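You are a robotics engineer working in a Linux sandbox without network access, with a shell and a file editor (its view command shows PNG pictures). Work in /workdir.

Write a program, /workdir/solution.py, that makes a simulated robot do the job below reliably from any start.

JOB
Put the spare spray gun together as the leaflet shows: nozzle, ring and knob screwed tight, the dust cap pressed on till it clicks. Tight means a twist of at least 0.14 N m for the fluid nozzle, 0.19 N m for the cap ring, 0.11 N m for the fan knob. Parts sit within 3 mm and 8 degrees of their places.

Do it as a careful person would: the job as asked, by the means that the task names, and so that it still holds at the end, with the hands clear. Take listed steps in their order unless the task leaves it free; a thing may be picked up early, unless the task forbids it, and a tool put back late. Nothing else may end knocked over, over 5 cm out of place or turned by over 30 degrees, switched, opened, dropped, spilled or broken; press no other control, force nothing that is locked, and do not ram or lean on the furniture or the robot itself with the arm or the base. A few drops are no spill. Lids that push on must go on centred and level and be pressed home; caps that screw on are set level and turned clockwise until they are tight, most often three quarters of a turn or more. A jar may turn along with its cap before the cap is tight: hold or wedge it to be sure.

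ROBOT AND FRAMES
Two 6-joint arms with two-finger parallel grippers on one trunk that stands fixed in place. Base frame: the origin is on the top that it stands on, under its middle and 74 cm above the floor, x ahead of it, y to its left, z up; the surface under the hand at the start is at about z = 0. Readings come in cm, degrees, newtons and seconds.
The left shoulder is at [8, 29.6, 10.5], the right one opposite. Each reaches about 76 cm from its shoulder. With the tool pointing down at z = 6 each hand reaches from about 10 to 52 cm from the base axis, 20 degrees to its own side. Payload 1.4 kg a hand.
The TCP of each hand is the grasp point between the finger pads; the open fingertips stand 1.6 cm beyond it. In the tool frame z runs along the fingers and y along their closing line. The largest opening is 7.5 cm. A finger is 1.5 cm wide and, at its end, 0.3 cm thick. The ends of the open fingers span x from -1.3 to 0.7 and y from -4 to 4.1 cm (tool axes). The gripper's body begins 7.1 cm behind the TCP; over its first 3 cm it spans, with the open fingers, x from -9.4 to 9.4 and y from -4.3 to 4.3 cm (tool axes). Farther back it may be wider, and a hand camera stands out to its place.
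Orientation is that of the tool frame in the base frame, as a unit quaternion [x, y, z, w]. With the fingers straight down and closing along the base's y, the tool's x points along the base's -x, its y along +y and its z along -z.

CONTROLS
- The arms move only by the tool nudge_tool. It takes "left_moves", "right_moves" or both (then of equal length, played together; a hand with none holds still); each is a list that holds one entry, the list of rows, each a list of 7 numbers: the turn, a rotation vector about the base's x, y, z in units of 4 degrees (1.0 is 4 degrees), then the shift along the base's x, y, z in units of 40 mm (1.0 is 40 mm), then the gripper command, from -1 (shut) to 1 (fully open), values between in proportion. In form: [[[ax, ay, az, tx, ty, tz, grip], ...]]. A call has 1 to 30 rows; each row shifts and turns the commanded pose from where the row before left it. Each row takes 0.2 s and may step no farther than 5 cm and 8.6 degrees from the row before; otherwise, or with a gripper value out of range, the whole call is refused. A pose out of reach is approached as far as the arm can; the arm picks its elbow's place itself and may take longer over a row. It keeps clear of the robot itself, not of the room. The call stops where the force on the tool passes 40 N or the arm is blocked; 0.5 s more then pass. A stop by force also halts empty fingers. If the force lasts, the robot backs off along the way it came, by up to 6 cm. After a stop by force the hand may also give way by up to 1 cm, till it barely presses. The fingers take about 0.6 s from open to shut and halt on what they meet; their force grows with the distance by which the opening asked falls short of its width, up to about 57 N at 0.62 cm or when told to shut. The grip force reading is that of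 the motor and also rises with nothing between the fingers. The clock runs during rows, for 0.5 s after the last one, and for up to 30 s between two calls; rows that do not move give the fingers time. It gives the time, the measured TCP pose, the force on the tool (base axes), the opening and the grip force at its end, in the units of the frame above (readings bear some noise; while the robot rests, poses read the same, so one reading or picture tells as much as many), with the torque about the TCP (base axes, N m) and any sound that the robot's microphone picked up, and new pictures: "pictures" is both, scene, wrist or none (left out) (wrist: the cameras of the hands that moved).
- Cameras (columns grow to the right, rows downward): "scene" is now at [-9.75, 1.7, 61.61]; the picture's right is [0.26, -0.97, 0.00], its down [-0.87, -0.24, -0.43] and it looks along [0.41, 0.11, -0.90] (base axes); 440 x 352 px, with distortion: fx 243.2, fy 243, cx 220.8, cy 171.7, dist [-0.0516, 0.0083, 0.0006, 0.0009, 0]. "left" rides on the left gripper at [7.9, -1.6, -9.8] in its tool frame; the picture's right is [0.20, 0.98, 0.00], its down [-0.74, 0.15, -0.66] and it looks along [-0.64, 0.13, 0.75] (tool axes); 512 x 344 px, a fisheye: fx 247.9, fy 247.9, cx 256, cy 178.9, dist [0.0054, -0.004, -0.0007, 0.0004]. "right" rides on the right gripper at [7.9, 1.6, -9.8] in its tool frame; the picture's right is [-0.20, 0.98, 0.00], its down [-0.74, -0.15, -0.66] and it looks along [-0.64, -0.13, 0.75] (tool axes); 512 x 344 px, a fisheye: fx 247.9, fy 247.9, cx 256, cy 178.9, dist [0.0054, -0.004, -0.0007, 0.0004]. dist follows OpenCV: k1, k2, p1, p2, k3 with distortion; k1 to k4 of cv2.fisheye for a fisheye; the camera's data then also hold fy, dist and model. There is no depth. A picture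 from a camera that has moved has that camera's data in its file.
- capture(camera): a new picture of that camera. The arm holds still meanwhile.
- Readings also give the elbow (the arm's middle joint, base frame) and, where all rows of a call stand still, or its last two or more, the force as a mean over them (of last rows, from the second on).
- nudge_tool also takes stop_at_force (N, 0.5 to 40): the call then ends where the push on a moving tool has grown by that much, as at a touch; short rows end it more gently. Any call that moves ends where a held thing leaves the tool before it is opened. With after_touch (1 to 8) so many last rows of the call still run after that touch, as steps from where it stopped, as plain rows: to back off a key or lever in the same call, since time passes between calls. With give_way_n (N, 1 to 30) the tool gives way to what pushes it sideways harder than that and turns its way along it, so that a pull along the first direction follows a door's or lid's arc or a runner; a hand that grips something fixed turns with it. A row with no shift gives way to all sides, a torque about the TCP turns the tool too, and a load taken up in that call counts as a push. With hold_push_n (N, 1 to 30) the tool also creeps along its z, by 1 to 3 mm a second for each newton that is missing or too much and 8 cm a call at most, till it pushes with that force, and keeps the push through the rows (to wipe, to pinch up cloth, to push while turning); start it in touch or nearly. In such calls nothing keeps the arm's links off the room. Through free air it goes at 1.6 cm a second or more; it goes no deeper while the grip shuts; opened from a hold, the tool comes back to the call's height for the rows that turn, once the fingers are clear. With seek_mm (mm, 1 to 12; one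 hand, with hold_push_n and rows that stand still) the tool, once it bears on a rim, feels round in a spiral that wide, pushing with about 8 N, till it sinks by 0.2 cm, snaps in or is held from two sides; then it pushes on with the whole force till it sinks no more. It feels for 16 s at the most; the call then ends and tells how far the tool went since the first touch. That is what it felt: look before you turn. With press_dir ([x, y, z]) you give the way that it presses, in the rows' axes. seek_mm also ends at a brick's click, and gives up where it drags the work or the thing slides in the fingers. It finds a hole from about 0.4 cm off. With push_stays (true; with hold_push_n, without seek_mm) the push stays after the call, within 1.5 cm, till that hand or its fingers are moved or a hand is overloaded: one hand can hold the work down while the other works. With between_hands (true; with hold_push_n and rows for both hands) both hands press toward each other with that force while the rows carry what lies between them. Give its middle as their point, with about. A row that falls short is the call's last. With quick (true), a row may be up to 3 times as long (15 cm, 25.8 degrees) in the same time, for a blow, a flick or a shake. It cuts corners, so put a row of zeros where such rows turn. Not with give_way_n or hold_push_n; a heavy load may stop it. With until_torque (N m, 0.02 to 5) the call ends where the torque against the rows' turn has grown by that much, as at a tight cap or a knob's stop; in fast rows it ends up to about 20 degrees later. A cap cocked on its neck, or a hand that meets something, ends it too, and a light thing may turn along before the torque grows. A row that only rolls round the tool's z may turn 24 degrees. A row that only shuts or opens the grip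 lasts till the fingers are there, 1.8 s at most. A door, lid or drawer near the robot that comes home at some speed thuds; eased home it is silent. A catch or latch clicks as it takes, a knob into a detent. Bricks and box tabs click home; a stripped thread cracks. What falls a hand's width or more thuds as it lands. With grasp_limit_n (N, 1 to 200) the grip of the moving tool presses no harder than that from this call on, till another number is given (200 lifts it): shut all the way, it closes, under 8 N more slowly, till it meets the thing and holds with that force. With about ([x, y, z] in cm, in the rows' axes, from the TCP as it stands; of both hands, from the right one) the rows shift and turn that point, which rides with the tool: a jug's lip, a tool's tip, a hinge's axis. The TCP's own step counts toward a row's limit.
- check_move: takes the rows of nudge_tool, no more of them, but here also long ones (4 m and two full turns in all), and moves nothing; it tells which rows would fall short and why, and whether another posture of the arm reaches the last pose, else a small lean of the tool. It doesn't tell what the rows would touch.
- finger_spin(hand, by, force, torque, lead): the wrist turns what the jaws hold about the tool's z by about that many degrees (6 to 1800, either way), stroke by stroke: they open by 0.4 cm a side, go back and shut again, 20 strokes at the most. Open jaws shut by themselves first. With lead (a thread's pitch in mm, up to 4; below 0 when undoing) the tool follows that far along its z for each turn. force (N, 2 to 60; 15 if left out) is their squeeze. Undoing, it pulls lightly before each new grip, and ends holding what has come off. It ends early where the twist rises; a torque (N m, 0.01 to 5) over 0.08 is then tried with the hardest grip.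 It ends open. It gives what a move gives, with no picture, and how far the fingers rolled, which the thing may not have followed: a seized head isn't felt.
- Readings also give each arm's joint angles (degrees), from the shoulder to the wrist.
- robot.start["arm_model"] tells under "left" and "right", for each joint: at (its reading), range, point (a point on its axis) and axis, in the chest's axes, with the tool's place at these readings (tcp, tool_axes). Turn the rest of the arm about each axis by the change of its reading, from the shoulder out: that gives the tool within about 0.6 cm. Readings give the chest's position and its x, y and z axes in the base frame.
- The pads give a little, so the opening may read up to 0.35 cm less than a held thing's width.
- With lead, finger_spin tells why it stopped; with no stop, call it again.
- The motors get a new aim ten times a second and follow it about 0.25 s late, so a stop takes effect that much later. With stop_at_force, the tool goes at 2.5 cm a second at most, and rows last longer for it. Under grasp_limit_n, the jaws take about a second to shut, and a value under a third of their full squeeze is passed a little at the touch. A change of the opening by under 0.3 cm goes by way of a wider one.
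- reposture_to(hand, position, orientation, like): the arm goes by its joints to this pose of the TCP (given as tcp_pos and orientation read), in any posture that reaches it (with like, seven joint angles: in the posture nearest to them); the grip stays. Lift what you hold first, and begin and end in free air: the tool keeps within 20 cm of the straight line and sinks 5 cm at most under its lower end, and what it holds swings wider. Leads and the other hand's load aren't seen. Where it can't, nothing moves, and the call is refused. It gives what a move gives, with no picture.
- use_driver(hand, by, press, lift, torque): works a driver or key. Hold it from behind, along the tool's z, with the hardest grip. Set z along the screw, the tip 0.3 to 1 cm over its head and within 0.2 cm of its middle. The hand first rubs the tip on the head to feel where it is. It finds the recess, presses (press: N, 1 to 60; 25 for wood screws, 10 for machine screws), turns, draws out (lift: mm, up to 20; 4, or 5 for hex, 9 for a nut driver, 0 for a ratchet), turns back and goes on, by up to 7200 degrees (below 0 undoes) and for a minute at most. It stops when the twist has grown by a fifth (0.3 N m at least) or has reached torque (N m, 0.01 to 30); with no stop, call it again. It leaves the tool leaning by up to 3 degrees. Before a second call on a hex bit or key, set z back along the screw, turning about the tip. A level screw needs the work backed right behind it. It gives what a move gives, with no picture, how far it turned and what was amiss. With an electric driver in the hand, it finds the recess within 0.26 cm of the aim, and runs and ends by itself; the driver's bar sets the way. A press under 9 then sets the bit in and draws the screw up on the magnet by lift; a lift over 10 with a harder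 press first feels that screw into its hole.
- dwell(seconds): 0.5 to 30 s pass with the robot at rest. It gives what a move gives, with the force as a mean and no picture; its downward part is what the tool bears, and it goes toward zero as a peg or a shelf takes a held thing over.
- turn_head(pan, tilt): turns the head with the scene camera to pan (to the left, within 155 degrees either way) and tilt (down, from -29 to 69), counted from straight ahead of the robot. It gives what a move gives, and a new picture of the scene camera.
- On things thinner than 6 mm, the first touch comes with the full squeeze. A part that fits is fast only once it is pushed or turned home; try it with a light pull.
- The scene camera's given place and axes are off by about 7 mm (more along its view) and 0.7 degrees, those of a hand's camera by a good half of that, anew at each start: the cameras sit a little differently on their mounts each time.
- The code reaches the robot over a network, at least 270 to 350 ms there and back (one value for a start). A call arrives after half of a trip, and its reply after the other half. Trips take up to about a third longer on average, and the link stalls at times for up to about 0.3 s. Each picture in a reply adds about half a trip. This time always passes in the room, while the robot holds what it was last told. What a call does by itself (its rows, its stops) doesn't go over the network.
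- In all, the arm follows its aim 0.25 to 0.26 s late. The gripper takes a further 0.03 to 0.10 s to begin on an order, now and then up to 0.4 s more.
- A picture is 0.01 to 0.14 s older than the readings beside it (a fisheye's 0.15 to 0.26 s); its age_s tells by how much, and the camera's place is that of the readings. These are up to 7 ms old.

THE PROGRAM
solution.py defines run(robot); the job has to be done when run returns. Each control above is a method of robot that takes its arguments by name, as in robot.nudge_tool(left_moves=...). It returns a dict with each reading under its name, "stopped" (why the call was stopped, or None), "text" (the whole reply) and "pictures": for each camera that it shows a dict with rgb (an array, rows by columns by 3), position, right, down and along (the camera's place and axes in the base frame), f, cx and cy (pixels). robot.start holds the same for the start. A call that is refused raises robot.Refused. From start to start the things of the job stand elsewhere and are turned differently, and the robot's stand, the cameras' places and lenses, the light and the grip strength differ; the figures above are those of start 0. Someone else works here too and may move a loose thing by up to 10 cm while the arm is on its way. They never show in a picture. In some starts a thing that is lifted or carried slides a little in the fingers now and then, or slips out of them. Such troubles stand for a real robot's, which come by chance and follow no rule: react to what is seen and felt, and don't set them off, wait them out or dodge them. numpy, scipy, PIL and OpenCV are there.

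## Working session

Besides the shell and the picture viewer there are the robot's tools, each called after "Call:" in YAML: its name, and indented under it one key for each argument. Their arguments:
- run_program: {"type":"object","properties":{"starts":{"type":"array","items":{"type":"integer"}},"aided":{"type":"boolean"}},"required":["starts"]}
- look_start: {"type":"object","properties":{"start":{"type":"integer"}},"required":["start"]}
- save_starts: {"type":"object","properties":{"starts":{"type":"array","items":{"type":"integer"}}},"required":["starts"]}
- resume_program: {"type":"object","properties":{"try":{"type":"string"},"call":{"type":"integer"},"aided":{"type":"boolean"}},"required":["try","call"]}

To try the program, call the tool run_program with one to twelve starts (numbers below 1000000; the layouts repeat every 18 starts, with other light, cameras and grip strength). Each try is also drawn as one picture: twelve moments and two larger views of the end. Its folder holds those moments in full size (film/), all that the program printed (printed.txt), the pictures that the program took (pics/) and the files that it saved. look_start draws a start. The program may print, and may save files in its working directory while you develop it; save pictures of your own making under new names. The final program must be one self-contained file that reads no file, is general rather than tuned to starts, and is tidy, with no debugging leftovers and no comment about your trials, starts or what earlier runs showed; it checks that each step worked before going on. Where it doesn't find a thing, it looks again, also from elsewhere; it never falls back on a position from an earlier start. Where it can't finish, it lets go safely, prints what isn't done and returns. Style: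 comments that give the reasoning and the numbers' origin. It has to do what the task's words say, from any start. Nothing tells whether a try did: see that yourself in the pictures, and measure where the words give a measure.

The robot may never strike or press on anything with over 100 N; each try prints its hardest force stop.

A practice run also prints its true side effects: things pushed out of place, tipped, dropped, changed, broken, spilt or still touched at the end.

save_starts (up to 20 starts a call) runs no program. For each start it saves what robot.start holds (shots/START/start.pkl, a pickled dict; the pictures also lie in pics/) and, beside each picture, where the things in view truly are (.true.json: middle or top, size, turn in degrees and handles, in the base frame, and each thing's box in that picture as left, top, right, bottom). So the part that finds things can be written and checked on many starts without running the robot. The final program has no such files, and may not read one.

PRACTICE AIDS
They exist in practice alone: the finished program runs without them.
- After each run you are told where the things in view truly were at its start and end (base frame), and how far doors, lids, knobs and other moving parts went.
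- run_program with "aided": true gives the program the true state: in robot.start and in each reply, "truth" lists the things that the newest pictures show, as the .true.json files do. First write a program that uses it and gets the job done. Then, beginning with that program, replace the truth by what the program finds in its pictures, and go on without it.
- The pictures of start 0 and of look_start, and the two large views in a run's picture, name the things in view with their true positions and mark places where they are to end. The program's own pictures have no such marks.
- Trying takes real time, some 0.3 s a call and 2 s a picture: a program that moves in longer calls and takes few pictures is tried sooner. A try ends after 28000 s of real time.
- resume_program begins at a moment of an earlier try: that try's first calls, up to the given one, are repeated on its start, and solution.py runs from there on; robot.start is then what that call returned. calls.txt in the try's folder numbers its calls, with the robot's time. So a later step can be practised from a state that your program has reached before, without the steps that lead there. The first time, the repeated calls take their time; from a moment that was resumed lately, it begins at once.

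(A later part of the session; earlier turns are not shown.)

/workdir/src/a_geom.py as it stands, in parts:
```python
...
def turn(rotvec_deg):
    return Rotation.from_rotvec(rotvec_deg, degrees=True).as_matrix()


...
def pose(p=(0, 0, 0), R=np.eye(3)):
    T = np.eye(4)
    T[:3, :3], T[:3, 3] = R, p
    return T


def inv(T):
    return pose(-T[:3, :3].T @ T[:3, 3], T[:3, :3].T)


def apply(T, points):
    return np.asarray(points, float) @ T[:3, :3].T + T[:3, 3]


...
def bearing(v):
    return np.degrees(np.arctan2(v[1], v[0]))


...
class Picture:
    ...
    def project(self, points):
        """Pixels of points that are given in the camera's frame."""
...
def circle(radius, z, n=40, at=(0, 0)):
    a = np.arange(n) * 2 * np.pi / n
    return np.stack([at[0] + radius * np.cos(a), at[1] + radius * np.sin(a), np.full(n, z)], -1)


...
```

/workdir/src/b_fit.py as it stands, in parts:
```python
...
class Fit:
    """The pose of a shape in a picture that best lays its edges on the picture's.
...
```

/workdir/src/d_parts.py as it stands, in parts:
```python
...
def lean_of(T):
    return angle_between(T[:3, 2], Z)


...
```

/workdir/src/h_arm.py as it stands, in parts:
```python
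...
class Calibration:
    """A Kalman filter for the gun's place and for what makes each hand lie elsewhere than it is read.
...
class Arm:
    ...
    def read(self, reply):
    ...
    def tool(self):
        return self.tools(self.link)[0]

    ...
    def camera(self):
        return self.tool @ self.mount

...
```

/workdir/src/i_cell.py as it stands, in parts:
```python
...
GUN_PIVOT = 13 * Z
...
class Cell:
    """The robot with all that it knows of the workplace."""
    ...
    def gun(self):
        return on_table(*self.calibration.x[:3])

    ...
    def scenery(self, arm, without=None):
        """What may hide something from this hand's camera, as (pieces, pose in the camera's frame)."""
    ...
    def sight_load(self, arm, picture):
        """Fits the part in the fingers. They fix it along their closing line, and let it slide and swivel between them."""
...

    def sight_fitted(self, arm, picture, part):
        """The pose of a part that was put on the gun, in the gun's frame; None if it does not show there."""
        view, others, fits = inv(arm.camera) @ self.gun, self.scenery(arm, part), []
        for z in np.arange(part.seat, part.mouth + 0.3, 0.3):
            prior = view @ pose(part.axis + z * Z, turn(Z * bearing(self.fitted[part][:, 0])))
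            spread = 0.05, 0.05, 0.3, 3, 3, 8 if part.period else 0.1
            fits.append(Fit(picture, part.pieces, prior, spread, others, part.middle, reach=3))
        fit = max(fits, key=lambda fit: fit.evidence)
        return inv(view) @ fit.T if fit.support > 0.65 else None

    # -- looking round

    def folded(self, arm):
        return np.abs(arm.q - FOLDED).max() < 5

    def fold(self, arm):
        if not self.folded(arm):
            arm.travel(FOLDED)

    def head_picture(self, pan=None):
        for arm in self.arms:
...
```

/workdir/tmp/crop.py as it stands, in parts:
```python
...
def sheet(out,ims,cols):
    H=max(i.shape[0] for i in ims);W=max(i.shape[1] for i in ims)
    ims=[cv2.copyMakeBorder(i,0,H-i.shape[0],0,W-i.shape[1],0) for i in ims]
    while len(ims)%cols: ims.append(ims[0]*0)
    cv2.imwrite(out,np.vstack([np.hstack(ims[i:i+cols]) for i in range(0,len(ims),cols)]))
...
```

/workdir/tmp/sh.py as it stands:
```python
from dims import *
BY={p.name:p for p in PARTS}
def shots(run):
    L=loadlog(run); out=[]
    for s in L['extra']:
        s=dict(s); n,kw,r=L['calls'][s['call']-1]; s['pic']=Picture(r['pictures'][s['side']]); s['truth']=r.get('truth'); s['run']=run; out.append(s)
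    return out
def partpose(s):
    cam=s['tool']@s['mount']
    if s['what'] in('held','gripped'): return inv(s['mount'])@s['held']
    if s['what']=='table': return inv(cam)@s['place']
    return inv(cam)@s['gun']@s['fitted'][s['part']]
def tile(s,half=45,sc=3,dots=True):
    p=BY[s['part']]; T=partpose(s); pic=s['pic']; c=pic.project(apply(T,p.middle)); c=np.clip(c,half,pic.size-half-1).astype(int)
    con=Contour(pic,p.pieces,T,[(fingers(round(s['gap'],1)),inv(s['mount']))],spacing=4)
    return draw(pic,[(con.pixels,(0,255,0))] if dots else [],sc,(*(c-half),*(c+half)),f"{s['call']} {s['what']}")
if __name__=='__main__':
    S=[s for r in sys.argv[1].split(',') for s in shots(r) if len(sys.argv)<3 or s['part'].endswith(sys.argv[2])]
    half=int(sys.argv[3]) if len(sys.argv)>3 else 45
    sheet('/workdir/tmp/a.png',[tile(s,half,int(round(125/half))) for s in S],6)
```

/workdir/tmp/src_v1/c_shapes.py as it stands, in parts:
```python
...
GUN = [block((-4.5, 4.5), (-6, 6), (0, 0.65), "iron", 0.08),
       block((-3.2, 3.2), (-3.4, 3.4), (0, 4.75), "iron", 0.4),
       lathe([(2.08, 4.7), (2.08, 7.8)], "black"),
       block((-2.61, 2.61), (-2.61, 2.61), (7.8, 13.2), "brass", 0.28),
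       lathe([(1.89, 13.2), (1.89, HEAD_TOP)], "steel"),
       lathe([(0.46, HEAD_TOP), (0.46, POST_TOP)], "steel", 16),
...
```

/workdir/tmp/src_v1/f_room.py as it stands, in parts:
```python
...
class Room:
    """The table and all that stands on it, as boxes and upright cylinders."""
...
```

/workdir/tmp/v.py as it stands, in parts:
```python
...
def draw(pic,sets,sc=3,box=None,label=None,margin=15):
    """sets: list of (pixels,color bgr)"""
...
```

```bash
        self.spans = self.strokes[:, 0] - self.strokes[:, 1]


# What a grip is worth that only serves to put a part down again: better placed, or stood up, or just turned.
RELAY, STAND_UP, TURN_ROUND = 1e-3, 1e-3, 1e-5


def best_pick(arm, part, T, at_gun, gun_y):
    """The best (value, heading, pitch) for taking up a loose part. With over RELAY it can go straight on the gun."""
    grips = Grips(arm, part, T, 4, AT_TABLE)
    headings = squared_up(part, T, grips.headings)
    if lean_of(T) < 45:
        onward = np.tile(at_gun.ease.max(1)[:, None], len(headings))
        if part is AIR_CAP:
            # The heading at the gun has to bring the horns along its y.
            fits = np.abs(wrap(at_gun.headings - headings[:, None] + bearing(T[:, 0]) - gun_y, 180)) <= 2.5
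            onward = (at_gun.ease[:, None] * fits).max(2)
        if part.turns:
            onward *= np.minimum(0.3 + at_gun.spans / 150, 1)[:, None]
        onward = np.maximum(onward, RELAY) * LEANING[:, None]
    elif lean_of(T) < 135:
        # Turning the hand from one end of its pitches to the other stands a lying part up.
        top_ahead = np.cos(np.radians(headings - bearing(T[:, 2]))) > 0
        needed = PITCHES[:, None] + np.where(top_ahead, 1, -1) * lean_of(T)
        onward = np.maximum(STAND_UP * ramp(np.abs(needed - 2.5), 62, 42), TURN_ROUND * LEANING[:, None])
    else:
        onward = STAND_UP * ramp(np.abs(PITCHES - 2.5), 15, 42)[:, None]
    value = grips.ease * onward * (np.abs(headings - grips.headings) <= 2.5)
    row, column = np.unravel_index(value.argmax(), value.shape)
    return value[row, column], headings[column], PITCHES[row]
E
cat > src/k_job.py <<'E'


# ---------------------------------------------------------------- the job

# The joints' friction adds up to this much (N m) to the twist that is read while a part turns freely.
IDLE_TWIST = 0.14


class Job(Cell):

    def on_gun(self, part, held, z, heading, aside=(0, 0)):
        """The tool's pose that brings a part, held so, upright to a height over its place."""
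        yaw = heading + 90 - bearing(held[1, :3])
        if part is AIR_CAP:
            # The ring drags it clockwise by a degree or three.
            yaw -= wrap(yaw - bearing(self.gun[:, 1]) - 1.5, 180)
        return pose(apply(self.gun, part.axis + (*aside, z)), turn(Z * yaw)) @ inv(held)

    def height(self, arm, held):
        return (arm.tool @ held)[2, 3]

    def gun_grips(self, part, T, rise):
        return {arm: Grips(arm, part, self.gun @ T, rise, AT_GUN) for arm in self.arms}

    # -- getting a part into the hand

    def plan_pick(self, part, T, at_gun):
        """The best (value, arm, heading, pitch); bringing out the other arm has to be worth it."""
        picks = [(arm, *best_pick(arm, part, T, at_gun[arm], bearing(self.gun[:, 1]))) for arm in self.arms]
        return max(((value * (0.8 if self.folded(arm) else 1), arm, *grip) for arm, value, *grip in picks),
                   key=lambda pick: pick[0])

    def fetch(self, part):
        """Ends with the part in a hand that can put it on the gun; on the way it may be put down and taken anew."""
        at_gun = self.gun_grips(part, pose(part.axis + part.rest * Z), part.clear - part.rest + 0.8)
        for _ in range(6):
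            arm = next((arm for arm in self.arms if arm.part), None)
            if arm is None:
                if part not in self.places:
                    self.search(part)
                value, arm, heading, pitch = self.plan_pick(part, self.places[part], at_gun)
                if not value:
                    self.miss(part, self.places[part][:3, 3])
                    raise Setback(f"the {part.name} seems to lie where no hand can grip it")
                if not arm.calibrated:
                    self.use(arm)
                    return self.fetch(part)
                self.use(arm)
                self.take(arm, part, heading, pitch)
            if self.ways_on(arm)[1].any():
                return arm
            self.put_down(arm, at_gun)
        raise Setback(f"no grip was found that gets the {part.name} to the gun")

    def take(self, arm, part, heading, pitch):
        """Comes down round a loose part, looking at it three times on the way, grips it and lifts it."""
        def grip(lift=0.0):
            return shifted(grip_on(part, self.places[part], squared_up(part, self.places[part], heading), pitch), lift * Z)

        arm.opening = min(OPEN, part.width + SLACK + 0.6)
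        arm.go(grip(5.5))
        view, planned = self.view(arm.picture(), arm), self.places[part]
        score, T = self.sight_part(view, part, 4)
        if score < 0.55:
            self.miss(part, planned[:3, 3])
            self.survey(view, 0.9)
            raise Setback(f"the {part.name} is not where it was seen")
        self.note(part, T, score)
        if flat_distance(apply(T, part.middle), apply(planned, part.middle)) > 2 or angle_between(T[:3, 2], planned[:3, 2]) > 25:
            raise Setback(f"the {part.name} lies otherwise than it seemed")
        for lift in (2.8, 0):
            arm.glide(grip(lift))
            view = self.view(arm.picture(), arm)
            score, T = self.sight_part(view, part, 0.6)
            if score < 0.15 and lift:
                raise Setback(f"the {part.name} went out of sight")
            # Between the fingers less of it shows, so a fit that jumps is more likely wrong than the one before.
            if score > 0.55 and flat_distance(apply(T, part.middle), apply(self.places[part], part.middle)) < 0.3 + lift / 4:
                self.note(part, T, score)
        arm.settle(grip(), (0.1, 0.1, 0.06), 3)
        self.shut(arm, part, part.squeeze)
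        # The fingers have pulled it into their middle, and turned the nozzle's flats or a lying part to face them.
        T, across = self.places[part], unit(arm.tool[:3, 1] * (1, 1, 0))
        waist = apply(T, Z * part.waist)
        T = about(waist, Z * (arm.heading - squared_up(part, T, arm.heading))) @ T
        T = shifted(T, across * (across @ (apply(arm.tool, arm.point) - waist)))
        arm.part, arm.held = part, inv(arm.tool) @ T
        self.forget(part)
        self.levels[part], self.missed_at[part] = [0], []
        # The first centimetre goes slowly, as a washer has to come off its peg.
        arm.glide(shifted(arm.tool, 1.2 * Z), 0.4, free=False)
        arm.glide(shifted(arm.tool, 3.5 * Z), 1.5)
        self.check_load(arm)
        self.sight_load(arm, arm.picture())

    def shut(self, arm, part, squeeze):
        arm.set_fingers(0, grasp_limit_n=squeeze)
        # The pads give by up to 0.35 cm.
        if not -0.4 < arm.gap - part.width < 0.12:
            arm.play([arm.aim] * 3)
        if not -0.4 < arm.gap - part.width < 0.12:
            raise Setback(f"the fingers closed to {arm.gap:.1f} cm on the {part.name}")

    def check_load(self, arm):
        if arm.part and arm.gap < arm.part.width - 0.6:
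            part, arm.part = arm.part, None
            self.miss(part, apply(arm.tool, arm.held[:3, 3]), fallen=True)
            raise Setback(f"the {part.name} slipped out of the fingers")

    def put_down(self, arm, at_gun):
        """Puts the load on a free spot from which it is better to take: upright if the hand can turn so far."""
        part = arm.part
        spots = np.c_[grid((12, 45, 4.0), (-36, 37, 4.0)), np.zeros(9 * 19)]
        space = self.room.distance(spots, ["table"])
        # Most grips are feasible some 24 cm from an arm's base, with 9 cm of space.
        suits = ramp(space, 3.5, 9) * np.exp(-((flat_distance(spots, arm.chain.base) - 24) / 16) ** 2)
        grips = [pose(R=hand_axes(0, pitch)) for pitch in PITCHES]
        grips = [shifted(T, -apply(T @ arm.held, part.middle)) for T in grips]
        grips = [shifted(T, -Z * min(part.lowest(T @ arm.held), apply(T, TIP_CORNERS)[:, 2].min())) for T in grips]
        leans = np.array([lean_of(T @ arm.held) for T in grips])
        # Let go with a lean of up to 20 degrees, a part rocks onto its underside or its side.
        worth = np.maximum(ramp(leans, 20, 0), 0.01 * ramp(np.abs(leans - 90), 30, 0))
        best = 0, None, None
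        for _ in range(6):
            spot = spots[suits.argmax()]
            suits *= ramp(flat_distance(spots, spot), 0, 14)
            headings = bearing(spot - arm.chain.base) + SWINGS[::2]
            poses = pose(spot) @ spun_round(grips, np.zeros(3), headings)
            values = np.zeros(poses.shape[:2])
            values[worth > 0] = ease(arm, part, poses[worth > 0], 4, ["table"]) * worth[worth > 0, None] * FACING[::2]
            if values.any():
                goal = poses[np.unravel_index(values.argmax(), values.shape)]
                T = goal @ arm.held
                axis = Z if lean_of(T) < 45 else T[:3, 2] * (1, 1, 0)
                T = part.resting(turn(swing(T[:3, 2], axis)) @ T[:3, :3], spot)
                value = self.plan_pick(part, T, at_gun)[0] * values.max() ** 0.5
                best = max(best, (value, goal, T), key=lambda option: option[0])
        _, goal, T = best
        if goal is None:
            raise Setback(f"there is no spot to put the {part.name} down")
        arm.go(shifted(goal, 3.5 * Z))
        self.check_load(arm)
        arm.glide(shifted(goal, 0.5 * Z))
        arm.glide(shifted(goal, -0.1 * Z), 0.2, free=False)
        arm.part = None
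        self.note(part, T)
        self.leans[part] = part.falls() if angle_between(T[:3, 2], (goal @ arm.held)[:3, 2]) > 8 or lean_of(T) > 45 else [0]
        arm.set_fingers(min(OPEN, part.width + SLACK))
        arm.glide(shifted(arm.tool, 4.5 * Z))

    # -- putting it on

    def ways_on(self, arm):
        """Headings, and the ease with which the hand can put its load on the gun at each."""
        part = arm.part
        headings = bearing(apply(self.gun, part.axis) - arm.chain.base) + SWINGS
        poses = np.array([self.on_gun(part, arm.held, part.rest, heading) for heading in headings])
        # The fingers of a hand that stood a part up, or that leans over backward, do not hold it as the gun needs.
        tips = apply(inv(arm.held), TIP_CORNERS)[:, 2].min()
        fit_to_use = abs(tips - part.tip) < 0.5 and arm.held[2, 2] < -0.3
        return headings, ease(arm, part, poses, part.clear - part.rest + 0.8, AT_GUN) * FACING * fit_to_use

    def aim_at_gun(self, arm):
        """One picture shows both the gun and the load, so the errors of arm and camera drop out."""
        self.check_load(arm)
        picture = arm.picture()
        self.sight_gun(arm, picture)
        self.sight_load(arm, picture)

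    def put_on(self, arm):
        """Lowers the load onto its place. A threaded part gets its first turn before the fingers let go."""
        part = arm.part
        headings, eases = self.ways_on(arm)
        heading, last = headings[eases.argmax()], widest(headings, eases)[1]
        if part.turns:
            # Beginning a little anticlockwise of the easiest heading leaves room for the first turn.
            heading = max((h for h, e in zip(headings, eases) if h <= heading + 40 and e > 0.6 * eases.max()))

        def over(z, aside=(0, 0)):
            return self.on_gun(part, arm.held, z, heading, aside)

        arm.go(over(part.clear + 2))
        self.aim_at_gun(arm)
        for z in sorted({part.clear + 0.4, part.mouth + 0.4}, reverse=True):
            arm.glide(over(z), 0.6)
            self.aim_at_gun(arm)
            arm.settle(over(z))
        # It is led at most 0.8 cm lower than it is, which makes 3 N. Where it catches on a rim it is led round
        # in a widening circle; friction keeps it some 0.4 cm behind.
        circle_radius = 0.0
        while True:
            before = self.height(arm, arm.held)
            z = max(before - 0.8, part.rest - 0.4)
            if circle_radius:
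                poses = [over(z, aside[:2]) for aside in circle(circle_radius, 0, 12)] + [over(z)]
            else:
                poses = [over(min(before, z + up)) for up in (0.6, 0.4, 0.2, 0)]
            arm.follow(arm.postures(poses, arm.q), free=False)
            now = self.height(arm, arm.held)
            if now < part.rest + 0.2 and z < part.rest - 0.3:
                break
            circle_radius = 0.0 if now < before - 0.25 else max(circle_radius + 0.15, 0.3)
            if circle_radius > 1:
                raise Setback(f"the {part.name} caught {now - part.rest:.1f} cm over its place")
        self.check_load(arm)
        arm.part = None
        self.set_fitted(part, pose(part.axis + part.rest * Z, (inv(self.gun) @ arm.tool @ arm.held)[:3, :3]))
        if part.turns and last < heading - 15:
            self.twist(arm, part, arm.held, heading, max(last + 5, heading - 90), until_torque=1.3 * part.tight)
        self.let_go(arm, part)

    def let_go(self, arm, part):
        """Opens, rises over the part, and sees how it sits."""
        arm.relax()
        arm.set_fingers(2 * part.radius + 1.2)
        top = max(self.fitted[part][2, 3] + part.height, part.clear)
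        arm.glide(shifted(arm.tool, Z * (top + 1.2 - apply(arm.tool, TIP_CORNERS)[:, 2].min())))
        for again in (False, True):
            if again:
                arm.glide(shifted(arm.tool, Z - 2.5 * turn(Z * arm.heading) @ X))
            picture = arm.picture()
            self.sight_gun(arm, picture)
            T = self.sight_fitted(arm, picture, part)
            if T is not None:
                self.set_fitted(part, T)
                if self.sits(part):
                    return
        if T is None:
            self.set_fitted(part, None)
            self.miss(part, apply(self.gun, part.axis), fallen=True)
        raise Setback(f"the {part.name} does not sit as it should")

    def sits(self, part):
        """Whether a part was last seen level, and as low as it goes without being screwed or pressed."""
        if part not in self.fitted:
            return False
        T = self.fitted[part]
        askew = part is AIR_CAP and abs(wrap(bearing(T[:, 0]) - 91.5, 180)) > 4
        return T[2, 3] < (SEAL.seat if part is SEAL else part.rest) + 0.2 and lean_of(T) < 5 and not askew

    def regrip(self, part):
        """Grips a part on the gun where the hand can turn farthest. Gives arm, grip and range of headings."""
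        options = [(min(span, 200) * leaning ** 0.2 * (0.8 if self.folded(arm) else 1), arm, pitch, stroke)
                   for arm, grips in self.gun_grips(part, self.fitted[part], 3).items()
                   for pitch, leaning, span, stroke in zip(PITCHES, LEANING, grips.spans, grips.strokes)]
        value, arm, pitch, (first, last) = max(options, key=lambda option: option[0])
        if not value:
            raise Setback(f"no hand reaches the {part.name} on the gun")
        if not arm.calibrated:
            self.use(arm)
            return self.regrip(part)
        self.use(arm)
        first, last = first - 5, last + 5
        heading = self.first_heading(part, first) if part.turns and self.sits(part) else (first + last) / 2

        def grip(lift=0.0):
            T = self.gun @ self.fitted[part]
            return shifted(grip_on(part, T, squared_up(part, T, heading), pitch), lift * Z)

        arm.opening = 2 * part.radius + 1.2
        arm.go(grip(max(part.height, part.clear - part.seat) - part.tip + 1.2))
        self.sight_gun(arm, arm.picture())
        arm.glide(grip())
        self.sight_gun(arm, arm.picture())
        arm.settle(grip(), (0.07, 0.07, 0.07), 3)
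        self.shut(arm, part, part.squeeze)
        return arm, inv(grip()) @ self.gun @ self.fitted[part], (first, last)

    def first_heading(self, part, limit):
        heading = squared_up(part, self.gun @ self.fitted[part], limit)
        return heading - 60 * (heading > limit + 4)

    def take_off(self, part):
        """Lifts a part that does not sit well off the gun, to put it on anew."""
        arm, _, _ = self.regrip(part)
        arm.part, arm.held = part, inv(arm.tool) @ self.gun @ self.fitted[part]
        self.set_fitted(part, None)
        self.withdraw(arm)

    # -- making it fast

    def twist(self, arm, part, held, first, last, **options):
        """Turns the gripped part clockwise from heading to heading, with 1 N on it. Tells whether that was stopped."""
        before, T = arm.heading, self.fitted[part]
        headings = np.linspace(first, last, int((first - last) / 6) + 2)[1:]
        poses = [self.on_gun(part, held, T[2, 3] - 0.25, heading) for heading in headings]
        stopped = arm.play(arm.aims_for(arm.postures(poses, arm.q)), **options)
        turned = wrap(before - arm.heading - 150) + 150
        z = max(part.seat, T[2, 3] - (part.rest - part.seat) * turned / (360 * part.turns))
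        self.set_fitted(part, pose(part.axis + z * Z, turn(Z * (bearing(T[:, 0]) - turned))))
        self.turned[part] += turned
        return stopped

    def resistance(self, arm, part):
        """The twist (N m) about the part's axis with which it holds the hand back."""
        return (arm.moment + np.cross(arm.tool[:3, 3] - apply(self.gun, part.axis), arm.force) / 100)[2]

    def screw(self, part):
        """Turns the part stroke by stroke till it resists with half as much again as is asked, beyond friction."""
        self.set_fitted(part, pose(part.axis + self.fitted[part][2, 3] * Z, turn(Z * bearing(self.fitted[part][:, 0]))))
        arm, held, (first, last) = self.regrip(part)
        squeeze, enough = part.squeeze, 1.5 * part.tight + IDLE_TWIST

        def heading():
            return (first + last) / 2 + wrap(arm.heading - (first + last) / 2)

        for _ in range(60):
            stopped = self.twist(arm, part, held, heading(), last, until_torque=1.3 * part.tight)
            if stopped or self.resistance(arm, part) > enough:
                # A stop slackens the arm, so the twist is taken up again in small steps, and read after each.
                for goal in np.arange(heading() - 4, max(heading() - 45, last - 9), -4):
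                    self.twist(arm, part, held, goal + 4, goal)
                    if self.resistance(arm, part) > enough:
                        return self.let_go(arm, part)
            if self.turned[part] > 360 * part.turns + 200:
                # The thread must be at its end, so the fingers are slipping.
                squeeze = min(1.25 * squeeze, 55)
            if self.turned[part] > 360 * part.turns + 1000:
                break
            arm.opening = 2 * part.radius + 1.2
            back = self.first_heading(part, first)
            headings = np.linspace(heading(), back, int(abs(back - heading()) / 7.5) + 2)[1:]
            arm.follow(arm.postures([self.on_gun(part, held, self.fitted[part][2, 3], h) for h in headings], arm.q))
            self.shut(arm, part, squeeze)
        raise Setback(f"the {part.name} does not get tight")

    def press(self, part):
        """Presses the part down, a little harder each time, till it clicks; that takes some 11 N."""
        arm, _, _ = self.regrip(part)
        slack, arm.sounds = arm.aim.copy(), ""
        for force in (8, 14, 20, 26):
            clicked = "snap" in arm.sounds or "click" in arm.sounds
            arm.play([*np.linspace(arm.aim, slack + arm.give(-Z * force), 4)[1:]])
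            if clicked:
                break
        clicked = "snap" in arm.sounds or "click" in arm.sounds
        self.let_go(arm, part)
        if not clicked and self.fitted[part][2, 3] > part.seat + 0.08:
            raise Setback(f"the {part.name} did not click")

    # -- the whole

    def withdraw(self, arm):
        """Rises straight out of whatever the hand is in, with its load if it has one."""
        if not arm.part and arm.opening == 0:
            arm.set_fingers(min(OPEN, arm.gap + SLACK))
        lifts = np.arange(0, 8.0, 0.5)
        postures, _ = arm.solve(np.array([shifted(arm.tool, lift * Z) for lift in lifts]), arm.q)
        clear = arm.clearance(postures, gap=0.0) > 1
        if not clear[0]:
            arm.glide(shifted(arm.tool, Z * lifts[clear.argmax() if clear.any() else -1]), 0.6)

    def complete(self, part):
        if part in self.fitted and not self.sits(part):
            self.take_off(part)
        if part not in self.fitted:
            self.put_on(self.fetch(part))
        if part.turns:
            self.screw(part)
            if self.fitted[part][2, 3] > part.seat + 0.2:
                raise Setback(f"the {part.name} is tight but not down")
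        elif part is DUST_CAP:
            self.press(part)

    def recover(self):
        for arm in self.arms:
            if not self.folded(arm):
                try:
                    # Rows that stand still give the fingers time to show whether they have lost their load.
                    arm.play([arm.aim] * 3)
                    self.check_load(arm)
                except Setback as reason:
                    print(reason)
                try:
                    self.withdraw(arm)
                except Setback as reason:
                    print(reason)

    def persist(self, step, *arguments, tries):
        for _ in range(tries):
            try:
                step(*arguments)
                return True
            except (Setback, self.robot.Refused) as reason:
                print(reason)
                self.recover()
        return False

    def stand_clear(self):
        for arm in sorted(self.arms, key=self.folded):
            if arm.part:
                self.put_down(arm, self.gun_grips(arm.part, pose(arm.part.axis + arm.part.rest * Z), 3))
            self.fold(arm)

    def work(self):
        self.turned = dict.fromkeys(PARTS, 0.0)
        to_do = list(PARTS)
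        if self.persist(self.look_round, tries=3):
            while to_do and self.persist(self.complete, to_do[0], tries=10):
                print(f"the {to_do.pop(0).name} is on")
        self.persist(self.stand_clear, tries=3)
        print("not done: " + ", ".join(part.name for part in to_do) if to_do else "the gun is put together")


def run(robot):
    Job(robot).work()
E
python - <<'E'
p='/workdir/src/i_cell.py'; s=open(p).read()
s=s.replace('''    def fold(self, arm):
        if np.abs(arm.q - FOLDED).max() > 5:
''','''    def folded(self, arm):
        return np.abs(arm.q - FOLDED).max() < 5

    def fold(self, arm):
        if not self.folded(arm):
''')
s=s.replace("(1 if np.abs(arm.q - FOLDED).max() > 5 else 0.6)","(0.6 if self.folded(arm) else 1)")
open(p,'w').write(s)
E
./build.sh
```

```text
2050 solution.py
```

```bash
cd /workdir && wc -l src/* | tail -12; cat > tmp/i1.py <<'E'
from sh import *
class FA: pass
def fake(s):
    c=Cell.__new__(Cell); c.calibration=Calibration(); g=s['gun']; c.calibration.x[:3]=*g[:2,3],bearing(g[:,0]); c.places={}; c.fitted={BY[k]:T for k,T in s['fitted'].items()}
    a=FA(); a.camera=s['tool']@s['mount']; a.mount=s['mount']; a.tool=s['tool']; a.gap=s['gap']; a.part=None; a.held=s['held']; a.side=s['side']
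    if s['what']=='held': a.part=BY[s['part']]
    return c,a
def tr(s,name):
    t=s['truth']; t=t['things'] if isinstance(t,dict) else t
    for x in t or []:
        if x['name']==name: return x
RUNS=[os.path.basename(r) for r in sorted(glob.glob('/workdir/runs/01[01]_*'))]
if __name__=='__main__':
  rows=[]
  for r in RUNS:
    for s in shots(r):
        if s['what']!='after': continue
        c,a=fake(s); p=BY[s['part']]
        c.room=Room(); c.calibration.update=lambda *k:True
        # refit camera to gun
        f=Fit(s['pic'],GUN,inv(a.camera)@c.gun,(0.2,0.2,0.2,0.6,0.6,0.6),c.scenery(a,'gun'),GUN_PIVOT,reach=5)
        if f.support>0.7 and f.count>80: a.camera=c.gun@inv(f.T)
        T=c.sight_fitted(a,s['pic'],p); t=tr(s,p.name)
        rows.append((p.name,r,f'gun {f.support:.2f}/{f.count}',None if T is None else (np.round(T[:3,3]-p.axis,2).tolist(),round(lean_of(T),1),round(bearing((c.gun@T)[:,0]))),t and (t['foot_top_z'][0],t['tilt'],t['yaw'])))
  for x in sorted(rows,key=lambda x:x[0]): print(*x)
E
cd tmp && python i1.py
```

```text
   210 src/a_geom.py
   165 src/b_fit.py
    97 src/c_shapes.py
    86 src/d_parts.py
    94 src/e_kin.py
    72 src/f_room.py
   237 src/g_find.py
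   292 src/h_arm.py
   291 src/i_cell.py
   100 src/j_plan.py
   406 src/k_job.py
  2050 total
air baffle 010_start11 gun 0.96/287 ([-0.01, 0.0, 15.2], np.float64(0.4), 36) (15.2, 0, -113.0)
air baffle 010_start15 gun 0.95/234 ([-0.02, 0.01, 15.2], np.float64(0.7), 149) (15.2, 0, -84.0)
air baffle 010_start4 gun 0.98/292 ([0.01, 0.01, 15.23], np.float64(1.3), 43) (15.2, 0, -164.0)
air baffle 010_start7 gun 0.96/295 ([-0.0, 0.02, 15.26], np.float64(1.2), 38) (15.2, 0, -91.0)
air baffle 010_start8 gun 0.96/291 ([-0.03, -0.01, 15.21], np.float64(0.9), 35) (15.2, 0, -68.0)
air baffle 010_start9 gun 0.91/300 ([-0.01, -0.01, 15.2], np.float64(1.1), 38) (15.2, 0, -112.0)
air baffle 011_start1 gun 0.98/285 ([-0.03, -0.02, 15.22], np.float64(1.3), 49) (15.2, 0, -100.0)
air baffle 011_start11 gun 0.96/281 ([-0.03, -0.01, 15.2], np.float64(1.1), 36) (15.2, 0, -103.0)
air baffle 011_start4 gun 0.96/294 ([-0.01, -0.01, 15.17], np.float64(0.4), 43) (15.2, 0, -157.0)
air baffle 011_start7 gun 0.95/287 ([0.01, 0.04, 15.22], np.float64(0.7), 38) (15.2, 0, -97.0)
air baffle 011_start8 gun 0.94/293 ([0.01, 0.03, 15.22], np.float64(0.8), 36) (15.2, 0, -68.0)
air baffle 011_start9 gun 0.91/304 ([-0.02, -0.01, 15.22], np.float64(1.1), 38) (15.2, 0, -101.0)
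air cap 010_start11 gun 0.92/164 ([0.16, 0.08, 16.58], np.float64(7.2), 95) (16.2, 10, -86.0)
air cap 010_start4 gun 0.95/220 ([0.05, -0.07, 16.65], np.float64(3.6), 94) (15.7, 34, 86.0)
air cap 011_start1 gun 1.00/112 ([0.14, -0.13, 16.27], np.float64(8.6), 92) (15.9, 11, -90.0)
air cap 011_start4 gun 0.95/217 ([-0.07, 0.0, 16.75], np.float64(2.2), 90) (16.8, 4, 92.0)
air cap 011_start7 gun 0.94/211 ([0.01, 0.03, 16.04], np.float64(0.7), 91) (16.0, 1, -87.0)
air cap 011_start9 gun 0.93/179 ([0.04, 0.03, 16.02], np.float64(0.5), 89) (16.0, 1, 90.0)
cap ring 010_start11 gun 0.88/261 ([0.03, -0.13, 16.27], np.float64(5.1), 168) (15.7, 8, -147.0)
cap ring 011_start1 gun 0.98/93 ([-0.01, 0.0, 14.05], np.float64(0.8), 130) (14.0, 0, -29.0)
cap ring 011_start4 gun 0.95/291 ([-0.0, -0.0, 14.46], np.float64(0.5), 72) (14.5, 0, -31.0)
cap ring 011_start7 gun 0.97/126 ([0.01, -0.01, 14.06], np.float64(0.1), 20) (14.0, 0, 164.0)
cap ring 011_start9 gun 0.90/52 ([-0.03, 0.02, 14.08], np.float64(0.7), -174) (14.0, 0, -120.0)
dust cap 010_start11 gun 0.96/155 ([-0.05, 0.01, 17.39], np.float64(0.4), 150) (17.3, 0, 56.0)
dust cap 011_start1 gun 0.98/219 ([-0.05, 0.04, 16.96], np.float64(0.7), 49) (16.9, 0, -169.0)
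dust cap 011_start4 gun 0.98/188 ([-0.01, -0.02, 17.34], np.float64(0.4), 43) (17.3, 0, 32.0)
dust cap 011_start7 gun 0.97/199 ([-0.03, 0.03, 16.97], np.float64(0.6), 38) (16.9, 0, 26.0)
dust cap 011_start9 gun 0.93/181 ([-0.04, -0.06, 16.96], np.float64(0.8), 149) (16.9, 0, 117.0)
fan knob 010_start11 gun 0.94/217 ([-0.0, -0.05, 12.65], np.float64(0.9), -166) (12.6, 0, -61.0)
fan knob 011_start4 gun 0.93/165 ([-0.01, -0.02, 12.46], np.float64(0.3), -157) (12.4, 0, -122.0)
fan knob 011_start9 gun 0.92/172 ([-0.02, -0.04, 12.29], np.float64(1.0), -142) (12.2, 0, 36.0)
fluid nozzle 010_start11 gun 0.94/244 ([-0.04, 0.02, 16.78], np.float64(0.1), 66) (16.7, 0, 64.0)
fluid nozzle 010_start4 gun 0.94/278 ([-0.04, -0.0, 16.76], np.float64(0.6), 67) (16.7, 0, 66.0)
fluid nozzle 010_start7 gun 0.93/209 ([-0.13, 0.03, 16.85], np.float64(4.6), 69) (16.7, 0, -52.0)
fluid nozzle 010_start9 gun 0.91/251 ([-0.12, 0.04, 16.85], np.float64(5.0), 63) (16.7, 0, 62.0)
fluid nozzle 011_start1 gun 0.97/293 ([-0.03, -0.06, 16.47], np.float64(1.9), 64) (16.4, 0, 35.0)
fluid nozzle 011_start4 gun 0.96/293 ([0.01, 0.03, 16.52], np.float64(2.9), 69) (16.4, 27, -176.0)
fluid nozzle 011_start7 gun 0.97/230 ([-0.01, 0.02, 16.49], np.float64(0.7), 53) (16.4, 0, 175.0)
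fluid nozzle 011_start9 gun 0.95/291 ([-0.05, -0.06, 16.46], np.float64(1.9), 49) (16.4, 0, 23.0)
nozzle seal 010_start11 gun 0.95/279 ([-0.03, -0.03, 16.0], np.float64(0.6), 36) (16.0, 0, -89.0)
nozzle seal 010_start15 gun 0.93/200 ([-0.01, 0.02, 16.09], np.float64(0.5), 149) (16.0, 0, -79.0)
nozzle seal 010_start4 gun 0.96/284 ([0.0, -0.01, 16.01], np.float64(0.3), 43) (16.0, 0, -124.0)
nozzle seal 010_start7 gun 0.95/271 ([-0.01, -0.02, 16.04], np.float64(0.3), 38) (16.0, 0, -109.0)
nozzle seal 010_start9 gun 0.91/292 ([-0.02, -0.03, 16.03], np.float64(0.8), 38) (16.0, 0, -124.0)
nozzle seal 011_start1 gun 0.98/275 ([0.01, -0.0, 15.99], np.float64(0.4), 49) (16.0, 0, -88.0)
nozzle seal 011_start11 gun 0.95/265 ([-0.01, -0.02, 16.03], np.float64(0.1), 36) (16.0, 0, -98.0)
nozzle seal 011_start4 gun 0.96/286 ([-0.03, -0.05, 16.06], np.float64(0.4), 43) (16.0, 0, -124.0)
nozzle seal 011_start7 gun 0.95/279 ([0.01, -0.0, 16.02], np.float64(0.3), 37) (16.0, 0, -91.0)
nozzle seal 011_start8 gun 0.93/282 ([-0.01, -0.02, 16.01], np.float64(0.7), 35) (16.0, 0, -139.0)
nozzle seal 011_start9 gun 0.90/282 ([-0.03, -0.03, 16.08], np.float64(0.9), 38) (16.0, 0, -122.0)
```

```bash
cd /workdir/tmp && cat > i2.py <<'E'
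from i1 import *
tiles=[]
for r in RUNS:
    for s in shots(r):
        if s['what']!='after' or s['part'] not in('fluid nozzle','air cap'): continue
        c,a=fake(s); p=BY[s['part']]
        f=Fit(s['pic'],GUN,inv(a.camera)@c.gun,(0.2,0.2,0.2,0.6,0.6,0.6),c.scenery(a,'gun'),GUN_PIVOT,reach=5)
        if f.support>0.7 and f.count>80: a.camera=c.gun@inv(f.T)
        view, others, fits = inv(a.camera) @ c.gun, c.scenery(a, p), []
        for z in np.arange(p.seat, p.mouth + 0.3, 0.3):
            prior = view @ pose(p.axis + z * Z, turn(Z * bearing(c.fitted[p][:, 0])))
            fits.append(Fit(s['pic'], p.pieces, prior, (0.05, 0.05, 0.3, 3, 3, 8), others, p.middle, reach=3))
        f=max(fits,key=lambda f:f.evidence); t=tr(s,p.name); T=inv(view)@f.T
        cc=s['pic'].project(apply(f.T,p.middle)).astype(int); h=42
        print(r,p.name,round(f.support,2),f.count,T[:3,3],round(lean_of(T),1),t['centre'],t['tilt'],c.gun[:2,3])
        tiles.append(draw(s['pic'],[(f.contour.pixels[::2],(0,255,0))],3,(*(cc-h),*(cc+h)),f"{r[2:]} {f.support:.2f} t{t['tilt']}"))
sheet('a.png',tiles,5)
E
python i2.py
```

```text
010_start11 fluid nozzle 0.88 88 [-0.04  0.02 16.78] 0.1 [25.5, 4.0, 17.8] 0 [25.44  3.61]
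010_start11 air cap 0.96 108 [ 0.16  0.08 16.58] 7.2 [25.4, 3.9, 18.4] 10 [25.51  4.18]
010_start4 fluid nozzle 0.91 85 [-0.04 -0.   16.76] 0.6 [30.5, 4.0, 17.8] 0 [30.2   3.62]
010_start4 air cap 0.69 90 [ 0.05 -0.07 16.65] 3.6 [30.0, 4.8, 18.6] 34 [30.19  3.6 ]
010_start7 fluid nozzle 0.85 90 [-0.13  0.03 16.85] 4.6 [25.5, 4.0, 17.8] 0 [26.49  3.6 ]
010_start9 fluid nozzle 0.83 86 [-0.12  0.04 16.85] 5.0 [25.5, 4.0, 17.8] 0 [26.49  3.97]
011_start1 fluid nozzle 0.84 89 [-0.03 -0.06 16.47] 1.9 [30.5, 9.0, 17.5] 0 [30.37  8.91]
011_start1 air cap 0.96 108 [ 0.14 -0.13 16.27] 8.6 [30.4, 9.1, 18.1] 11 [30.35  8.91]
011_start4 fluid nozzle 0.76 88 [ 0.01  0.03 16.52] 2.9 [30.1, 4.3, 18.1] 27 [30.21  3.57]
011_start4 air cap 0.97 93 [-0.07  0.   16.75] 2.2 [30.2, 4.2, 18.7] 4 [30.2   3.56]
011_start7 fluid nozzle 0.86 90 [-0.01  0.02 16.49] 0.7 [25.5, 4.0, 17.5] 0 [26.46  3.52]
011_start7 air cap 0.95 111 [ 0.01  0.03 16.04] 0.7 [25.5, 4.0, 17.8] 1 [26.65  4.02]
011_start9 fluid nozzle 0.76 84 [-0.05 -0.06 16.46] 1.9 [25.5, 4.0, 17.5] 0 [26.46  3.97]
011_start9 air cap 0.98 100 [ 0.04  0.03 16.02] 0.5 [25.5, 4.0, 17.8] 1 [26.32  4.12]
```

View /workdir/tmp/a.png

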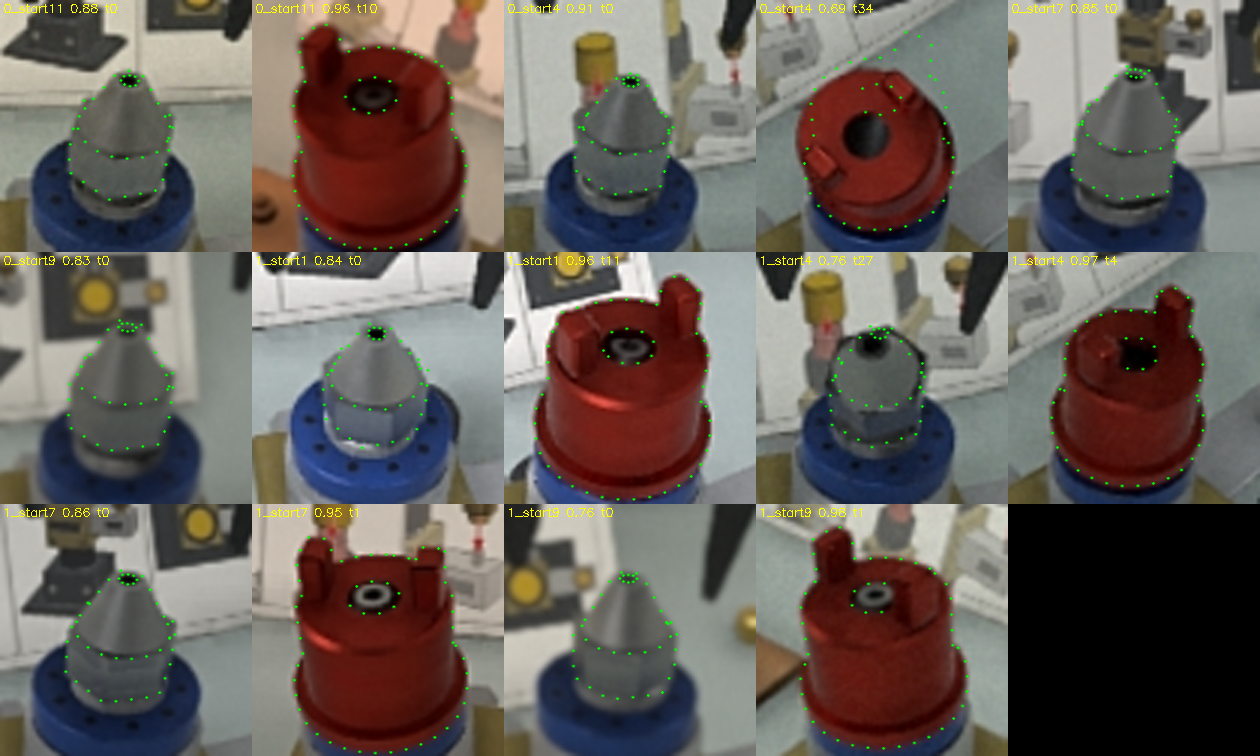

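```bash
cd /workdir && python - <<'E'
p='src/i_cell.py'; s=open(p).read()
old=s[s.index("    def sight_fitted("):s.index("    # -- looking round")]
new='''    def sight_fitted(self, arm, picture, part):
        """The pose of a part that was put on the gun, in the gun's frame; None if it does not show there."""
        view, others = inv(arm.camera) @ self.gun, self.scenery(arm, part)
        yaw, yaw_spread = turn(Z * bearing(self.fitted[part][:, 0])), 8 if part.period else 0.1

        def best(starts, spread):
            return max((Fit(picture, part.pieces, view @ T, spread, others, part.middle, reach=3) for T in starts),
                       key=lambda fit: fit.evidence)

        fit = best([pose(part.axis + z * Z, yaw) for z in np.arange(part.seat, part.mouth + 0.3, 0.3)],
                   (0.04, 0.04, 0.3, 1.5, 1.5, yaw_spread))
        if fit.support < 0.95:
            # It may hang cocked on a rim. That has more freedom to fit anything, so it has to fit clearly better.
            cocked = best([pose(part.axis + (part.rest + part.mouth) / 2 * Z, turn(lean) @ yaw) for lean in circle(20, 0, 6)],
                          (0.3, 0.3, 0.3, 10, 10, 2 * yaw_spread))
            if cocked.evidence > fit.evidence + 0.09 * fit.count and lean_of(inv(view) @ cocked.T) > 9:
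                fit = cocked
        return inv(view) @ fit.T if fit.support > 0.65 else None

'''
s=s.replace(old,new); open(p,'w').write(s)
E
cd tmp; python i1.py | grep -v "baffle\|seal" | sed 's/np.float64//' | cut -c1-120
cat > i3.py <<'E'
from i1 import *
# in-hand accuracy near the gun, against the truth (0.1 cm rounding)
for r in RUNS:
  S=shots(r); last=None
  for s in S:
    if s['what']!='held': continue
    p=BY[s['part']]; t=tr(s,p.name)
    if not t or t['centre'][2]<10 or t['foot_top_z'][0]<p.mouth+0.1: continue
    c,a=fake(s); out=[]
    for mode in(0,1):
        a.held=s['held']
        for _ in range(4*mode): c.sight_load(a,s['pic'])
        T=a.tool@a.held; out.append((apply(T,p.middle)[2]-t['centre'][2],lean_of(T)))
    print(r,p.name,s['call'],'z err %.2f -> %.2f'%(out[0][0],out[1][0]),'lean %.1f %.1f true %d'%(out[0][1],out[1][1],t['tilt']))
E
python i3.py | awk '{k=$2" "$3; a[k]=a[k]" "$7"/"$9} END{for(k in a) print k":"a[k]}'
```

```text
air cap 010_start11 gun 0.92/164 ([0.09, 0.03, 16.56], (3.1), 95) (16.2, 10, -86.0)
air cap 010_start4 gun 0.95/220 None (15.7, 34, 86.0)
air cap 011_start1 gun 1.00/112 ([0.04, -0.06, 16.23], (2.7), 90) (15.9, 11, -90.0)
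air cap 011_start4 gun 0.95/217 ([-0.07, -0.0, 16.72], (1.3), 89) (16.8, 4, 92.0)
air cap 011_start7 gun 0.94/211 ([0.0, 0.03, 16.04], (0.6), 91) (16.0, 1, -87.0)
air cap 011_start9 gun 0.93/179 ([0.04, 0.03, 16.02], (0.5), 89) (16.0, 1, 90.0)
cap ring 010_start11 gun 0.88/261 ([0.05, -0.04, 16.29], (2.0), 168) (15.7, 8, -147.0)
cap ring 011_start1 gun 0.98/93 ([-0.01, 0.0, 14.06], (0.7), 130) (14.0, 0, -29.0)
cap ring 011_start4 gun 0.95/291 ([-0.0, -0.0, 14.47], (0.4), 72) (14.5, 0, -31.0)
cap ring 011_start7 gun 0.97/126 ([0.01, -0.01, 14.07], (0.1), 20) (14.0, 0, 164.0)
cap ring 011_start9 gun 0.90/52 ([-0.03, 0.01, 14.09], (0.6), -174) (14.0, 0, -120.0)
dust cap 010_start11 gun 0.96/155 ([-0.04, 0.02, 17.38], (0.4), 150) (17.3, 0, 56.0)
dust cap 011_start1 gun 0.98/219 ([-0.04, 0.03, 16.96], (0.5), 49) (16.9, 0, -169.0)
dust cap 011_start4 gun 0.98/188 ([-0.01, -0.02, 17.34], (0.4), 43) (17.3, 0, 32.0)
dust cap 011_start7 gun 0.97/199 ([-0.02, 0.03, 16.96], (0.4), 38) (16.9, 0, 26.0)
dust cap 011_start9 gun 0.93/181 ([-0.03, -0.04, 16.95], (0.4), 149) (16.9, 0, 117.0)
fan knob 010_start11 gun 0.94/217 ([-0.01, -0.03, 12.64], (0.4), -166) (12.6, 0, -61.0)
fan knob 011_start4 gun 0.93/165 ([-0.0, -0.02, 12.46], (0.2), -157) (12.4, 0, -122.0)
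fan knob 011_start9 gun 0.92/172 ([-0.01, -0.03, 12.29], (0.3), -142) (12.2, 0, 36.0)
fluid nozzle 010_start11 gun 0.94/244 ([-0.03, 0.01, 16.77], (0.1), 65) (16.7, 0, 64.0)
fluid nozzle 010_start4 gun 0.94/278 ([-0.02, -0.01, 16.74], (0.4), 67) (16.7, 0, 66.0)
fluid nozzle 010_start7 gun 0.93/209 ([-0.04, -0.0, 16.77], (0.4), 68) (16.7, 0, -52.0)
fluid nozzle 010_start9 gun 0.91/251 ([-0.01, 0.01, 16.76], (0.3), 62) (16.7, 0, 62.0)
fluid nozzle 011_start1 gun 0.97/293 ([-0.02, -0.05, 16.46], (1.4), 63) (16.4, 0, 35.0)
fluid nozzle 011_start4 gun 0.96/293 ([0.12, 0.01, 17.01], (25.3), 65) (16.4, 27, -176.0)
fluid nozzle 011_start7 gun 0.97/230 ([-0.01, 0.01, 16.47], (0.1), 53) (16.4, 0, 175.0)
fluid nozzle 011_start9 gun 0.95/291 ([-0.03, -0.05, 16.46], (1.1), 49) (16.4, 0, 23.0)
fluid nozzle: 0.09/0.09 0.16/0.16 0.13/0.14 0.09/0.12 0.05/0.08 0.09/0.13 0.05/0.09 0.06/0.08 0.07/0.09 0.05/0.07 0.05/0.07 0.11/0.14 0.23/0.20 0.17/0.16 0.07/0.08 0.18/0.17 0.06/0.10 0.05/0.07 0.11/0.12 0.04/0.05 0.11/0.11 0.03/0.02 0.11/0.11 0.10/0.11 0.10/0.10
dust cap: 0.11/0.12 0.11/0.10 0.14/0.14 0.13/0.13 0.13/0.13 0.10/0.10 0.05/0.05 0.05/0.05 0.09/0.09
air baffle: 0.07/0.06 0.06/0.06 0.10/0.10 0.15/0.13 0.09/0.08 0.04/0.04 0.04/0.04 0.12/0.11 0.07/0.06 0.15/0.15 0.06/0.06 0.10/0.10 0.03/0.02 0.02/0.02 0.10/0.09 0.11/0.10 0.11/0.11 0.04/0.03 0.08/0.08 0.07/0.07 0.03/0.04 0.13/0.12 0.05/0.05 0.05/0.05 0.10/0.09 0.16/0.15 0.05/0.04 0.12/0.12 0.11/0.11 0.02/0.04 0.12/0.09 0.11/0.10 0.03/0.03 0.03/0.00 0.06/0.05 0.06/0.07
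air cap: -0.17/0.09 -0.22/0.06 -0.26/0.01 -0.30/-0.01 -0.34/-0.01 -0.31/0.02 -0.26/0.06 -0.19/0.09 0.13/0.19 0.13/0.11 -0.01/-0.01 0.01/0.01 -0.00/-0.01 -0.00/-0.00 0.10/0.10 0.06/0.06 0.07/0.07 0.07/0.07
fan knob: -0.01/0.08 0.06/0.13 0.10/0.11 0.06/0.07 0.06/0.08 0.17/0.18 0.15/0.15
cap ring: 0.12/0.11 0.14/0.13 0.06/0.07 0.04/0.04 -0.01/-0.01 -2.74/-2.74 -2.74/-2.74 0.16/0.16 0.13/0.13 0.08/0.08 0.08/0.08 0.01/0.01 -4.53/-4.53 -4.55/-4.55 0.10/0.10 0.04/0.04 0.15/0.15 0.03/0.03
nozzle seal: -0.04/-0.06 -0.07/-0.09 -0.05/-0.03 -0.03/-0.06 -0.02/-0.05 0.01/-0.00 -0.03/-0.08 -0.08/-0.12 -0.04/-0.05 -0.01/-0.06 -0.01/-0.04 -0.11/-0.14 -0.01/-0.03 -0.00/-0.05 0.07/0.08 -0.05/-0.08 -0.06/-0.07 -0.03/-0.02 -0.01/-0.03 -0.09/-0.12 -0.02/-0.06 0.00/-0.01 -0.06/-0.07 -0.01/-0.01 -0.06/-0.08 -0.05/-0.08 -0.09/-0.06 0.03/-0.03 -0.00/-0.06 -0.06/-0.10 0.02/0.01 0.00/-0.02 -0.01/-0.02
```

```bash
cd /workdir/tmp && cat > i4.py <<'E'
from i1 import *
import collections
res=collections.defaultdict(list)
for r in (sys.argv[1:] or RUNS):
  S=shots(r); G=None
  for s in S:
    t=s['truth']; t=t['things'] if isinstance(t,dict) else t
    for x in t or []:
        if x['name']=='air baffle' and x['foot_top_z'][0]==15.2: G=np.array(x['centre'][:2])
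  if G is None: continue
  for s in S:
    if s['what']!='held': continue
    p=BY[s['part']]; t=tr(s,p.name)
    if not t or t['centre'][2]<10 or t['tilt']>6: continue
    c,a=fake(s)
    f=Fit(s['pic'],GUN,inv(a.camera)@c.gun,(0.15,0.15,0.15,0.5,0.5,0.5),c.scenery(a,'gun'),GUN_PIVOT,reach=4)
    if f.support>0.7 and f.count>80: a.camera=c.gun@inv(f.T); a.tool=a.camera@inv(a.mount)
    ok=all([c.sight_load(a,s['pic']) for _ in range(3)])
    T=a.tool@a.held; m=apply(T,p.middle); e=np.r_[(m[:2]-c.gun[:2,3])-(np.array(t['centre'][:2])-G),m[2]-t['centre'][2]]
    e=e@turn(Z*(bearing(a.tool[:,1])-90))
    if ok and np.abs(e).max()<0.8: res[p.name,'on' if t['foot_top_z'][0]<p.mouth-0.1 else 'over',r].append(e)
for name in BY:
  for w in('over','on'):
    per=np.array([np.mean(v,0) for k,v in res.items() if k[:2]==(name,w)])
    if len(per): print(f'{name:13s}{w:5s}',len(per),'mean fwd,side,z',per.mean(0),'sd',per.std(0))
E
python i4.py
```

```text
air baffle   over  12 mean fwd,side,z [0.06 0.02 0.06] sd [0.04 0.05 0.02]
air baffle   on    12 mean fwd,side,z [-0.1  -0.01  0.06] sd [0.18 0.05 0.07]
nozzle seal  over  11 mean fwd,side,z [ 0.17  0.02 -0.07] sd [0.08 0.04 0.03]
nozzle seal  on    10 mean fwd,side,z [ 0.15  0.02 -0.06] sd [0.09 0.04 0.05]
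fluid nozzle over  9 mean fwd,side,z [-0.06  0.    0.1 ] sd [0.07 0.06 0.03]
fluid nozzle on    8 mean fwd,side,z [-0.11 -0.02  0.1 ] sd [0.03 0.06 0.03]
air cap      over  7 mean fwd,side,z [ 0.04 -0.05  0.06] sd [0.12 0.08 0.05]
air cap      on    2 mean fwd,side,z [0.07 0.01 0.05] sd [0.01 0.04 0.  ]
cap ring     over  6 mean fwd,side,z [0.   0.02 0.1 ] sd [0.11 0.02 0.06]
cap ring     on    4 mean fwd,side,z [0.03 0.01 0.02] sd [0.05 0.04 0.03]
dust cap     over  5 mean fwd,side,z [-0.02  0.06  0.11] sd [0.06 0.07 0.02]
dust cap     on    5 mean fwd,side,z [-0.05  0.02  0.1 ] sd [0.05 0.04 0.02]
fan knob     over  4 mean fwd,side,z [-0.14 -0.04  0.12] sd [0.05 0.06 0.04]
fan knob     on    4 mean fwd,side,z [-0.03 -0.04  0.05] sd [0.05 0.06 0.01]
```

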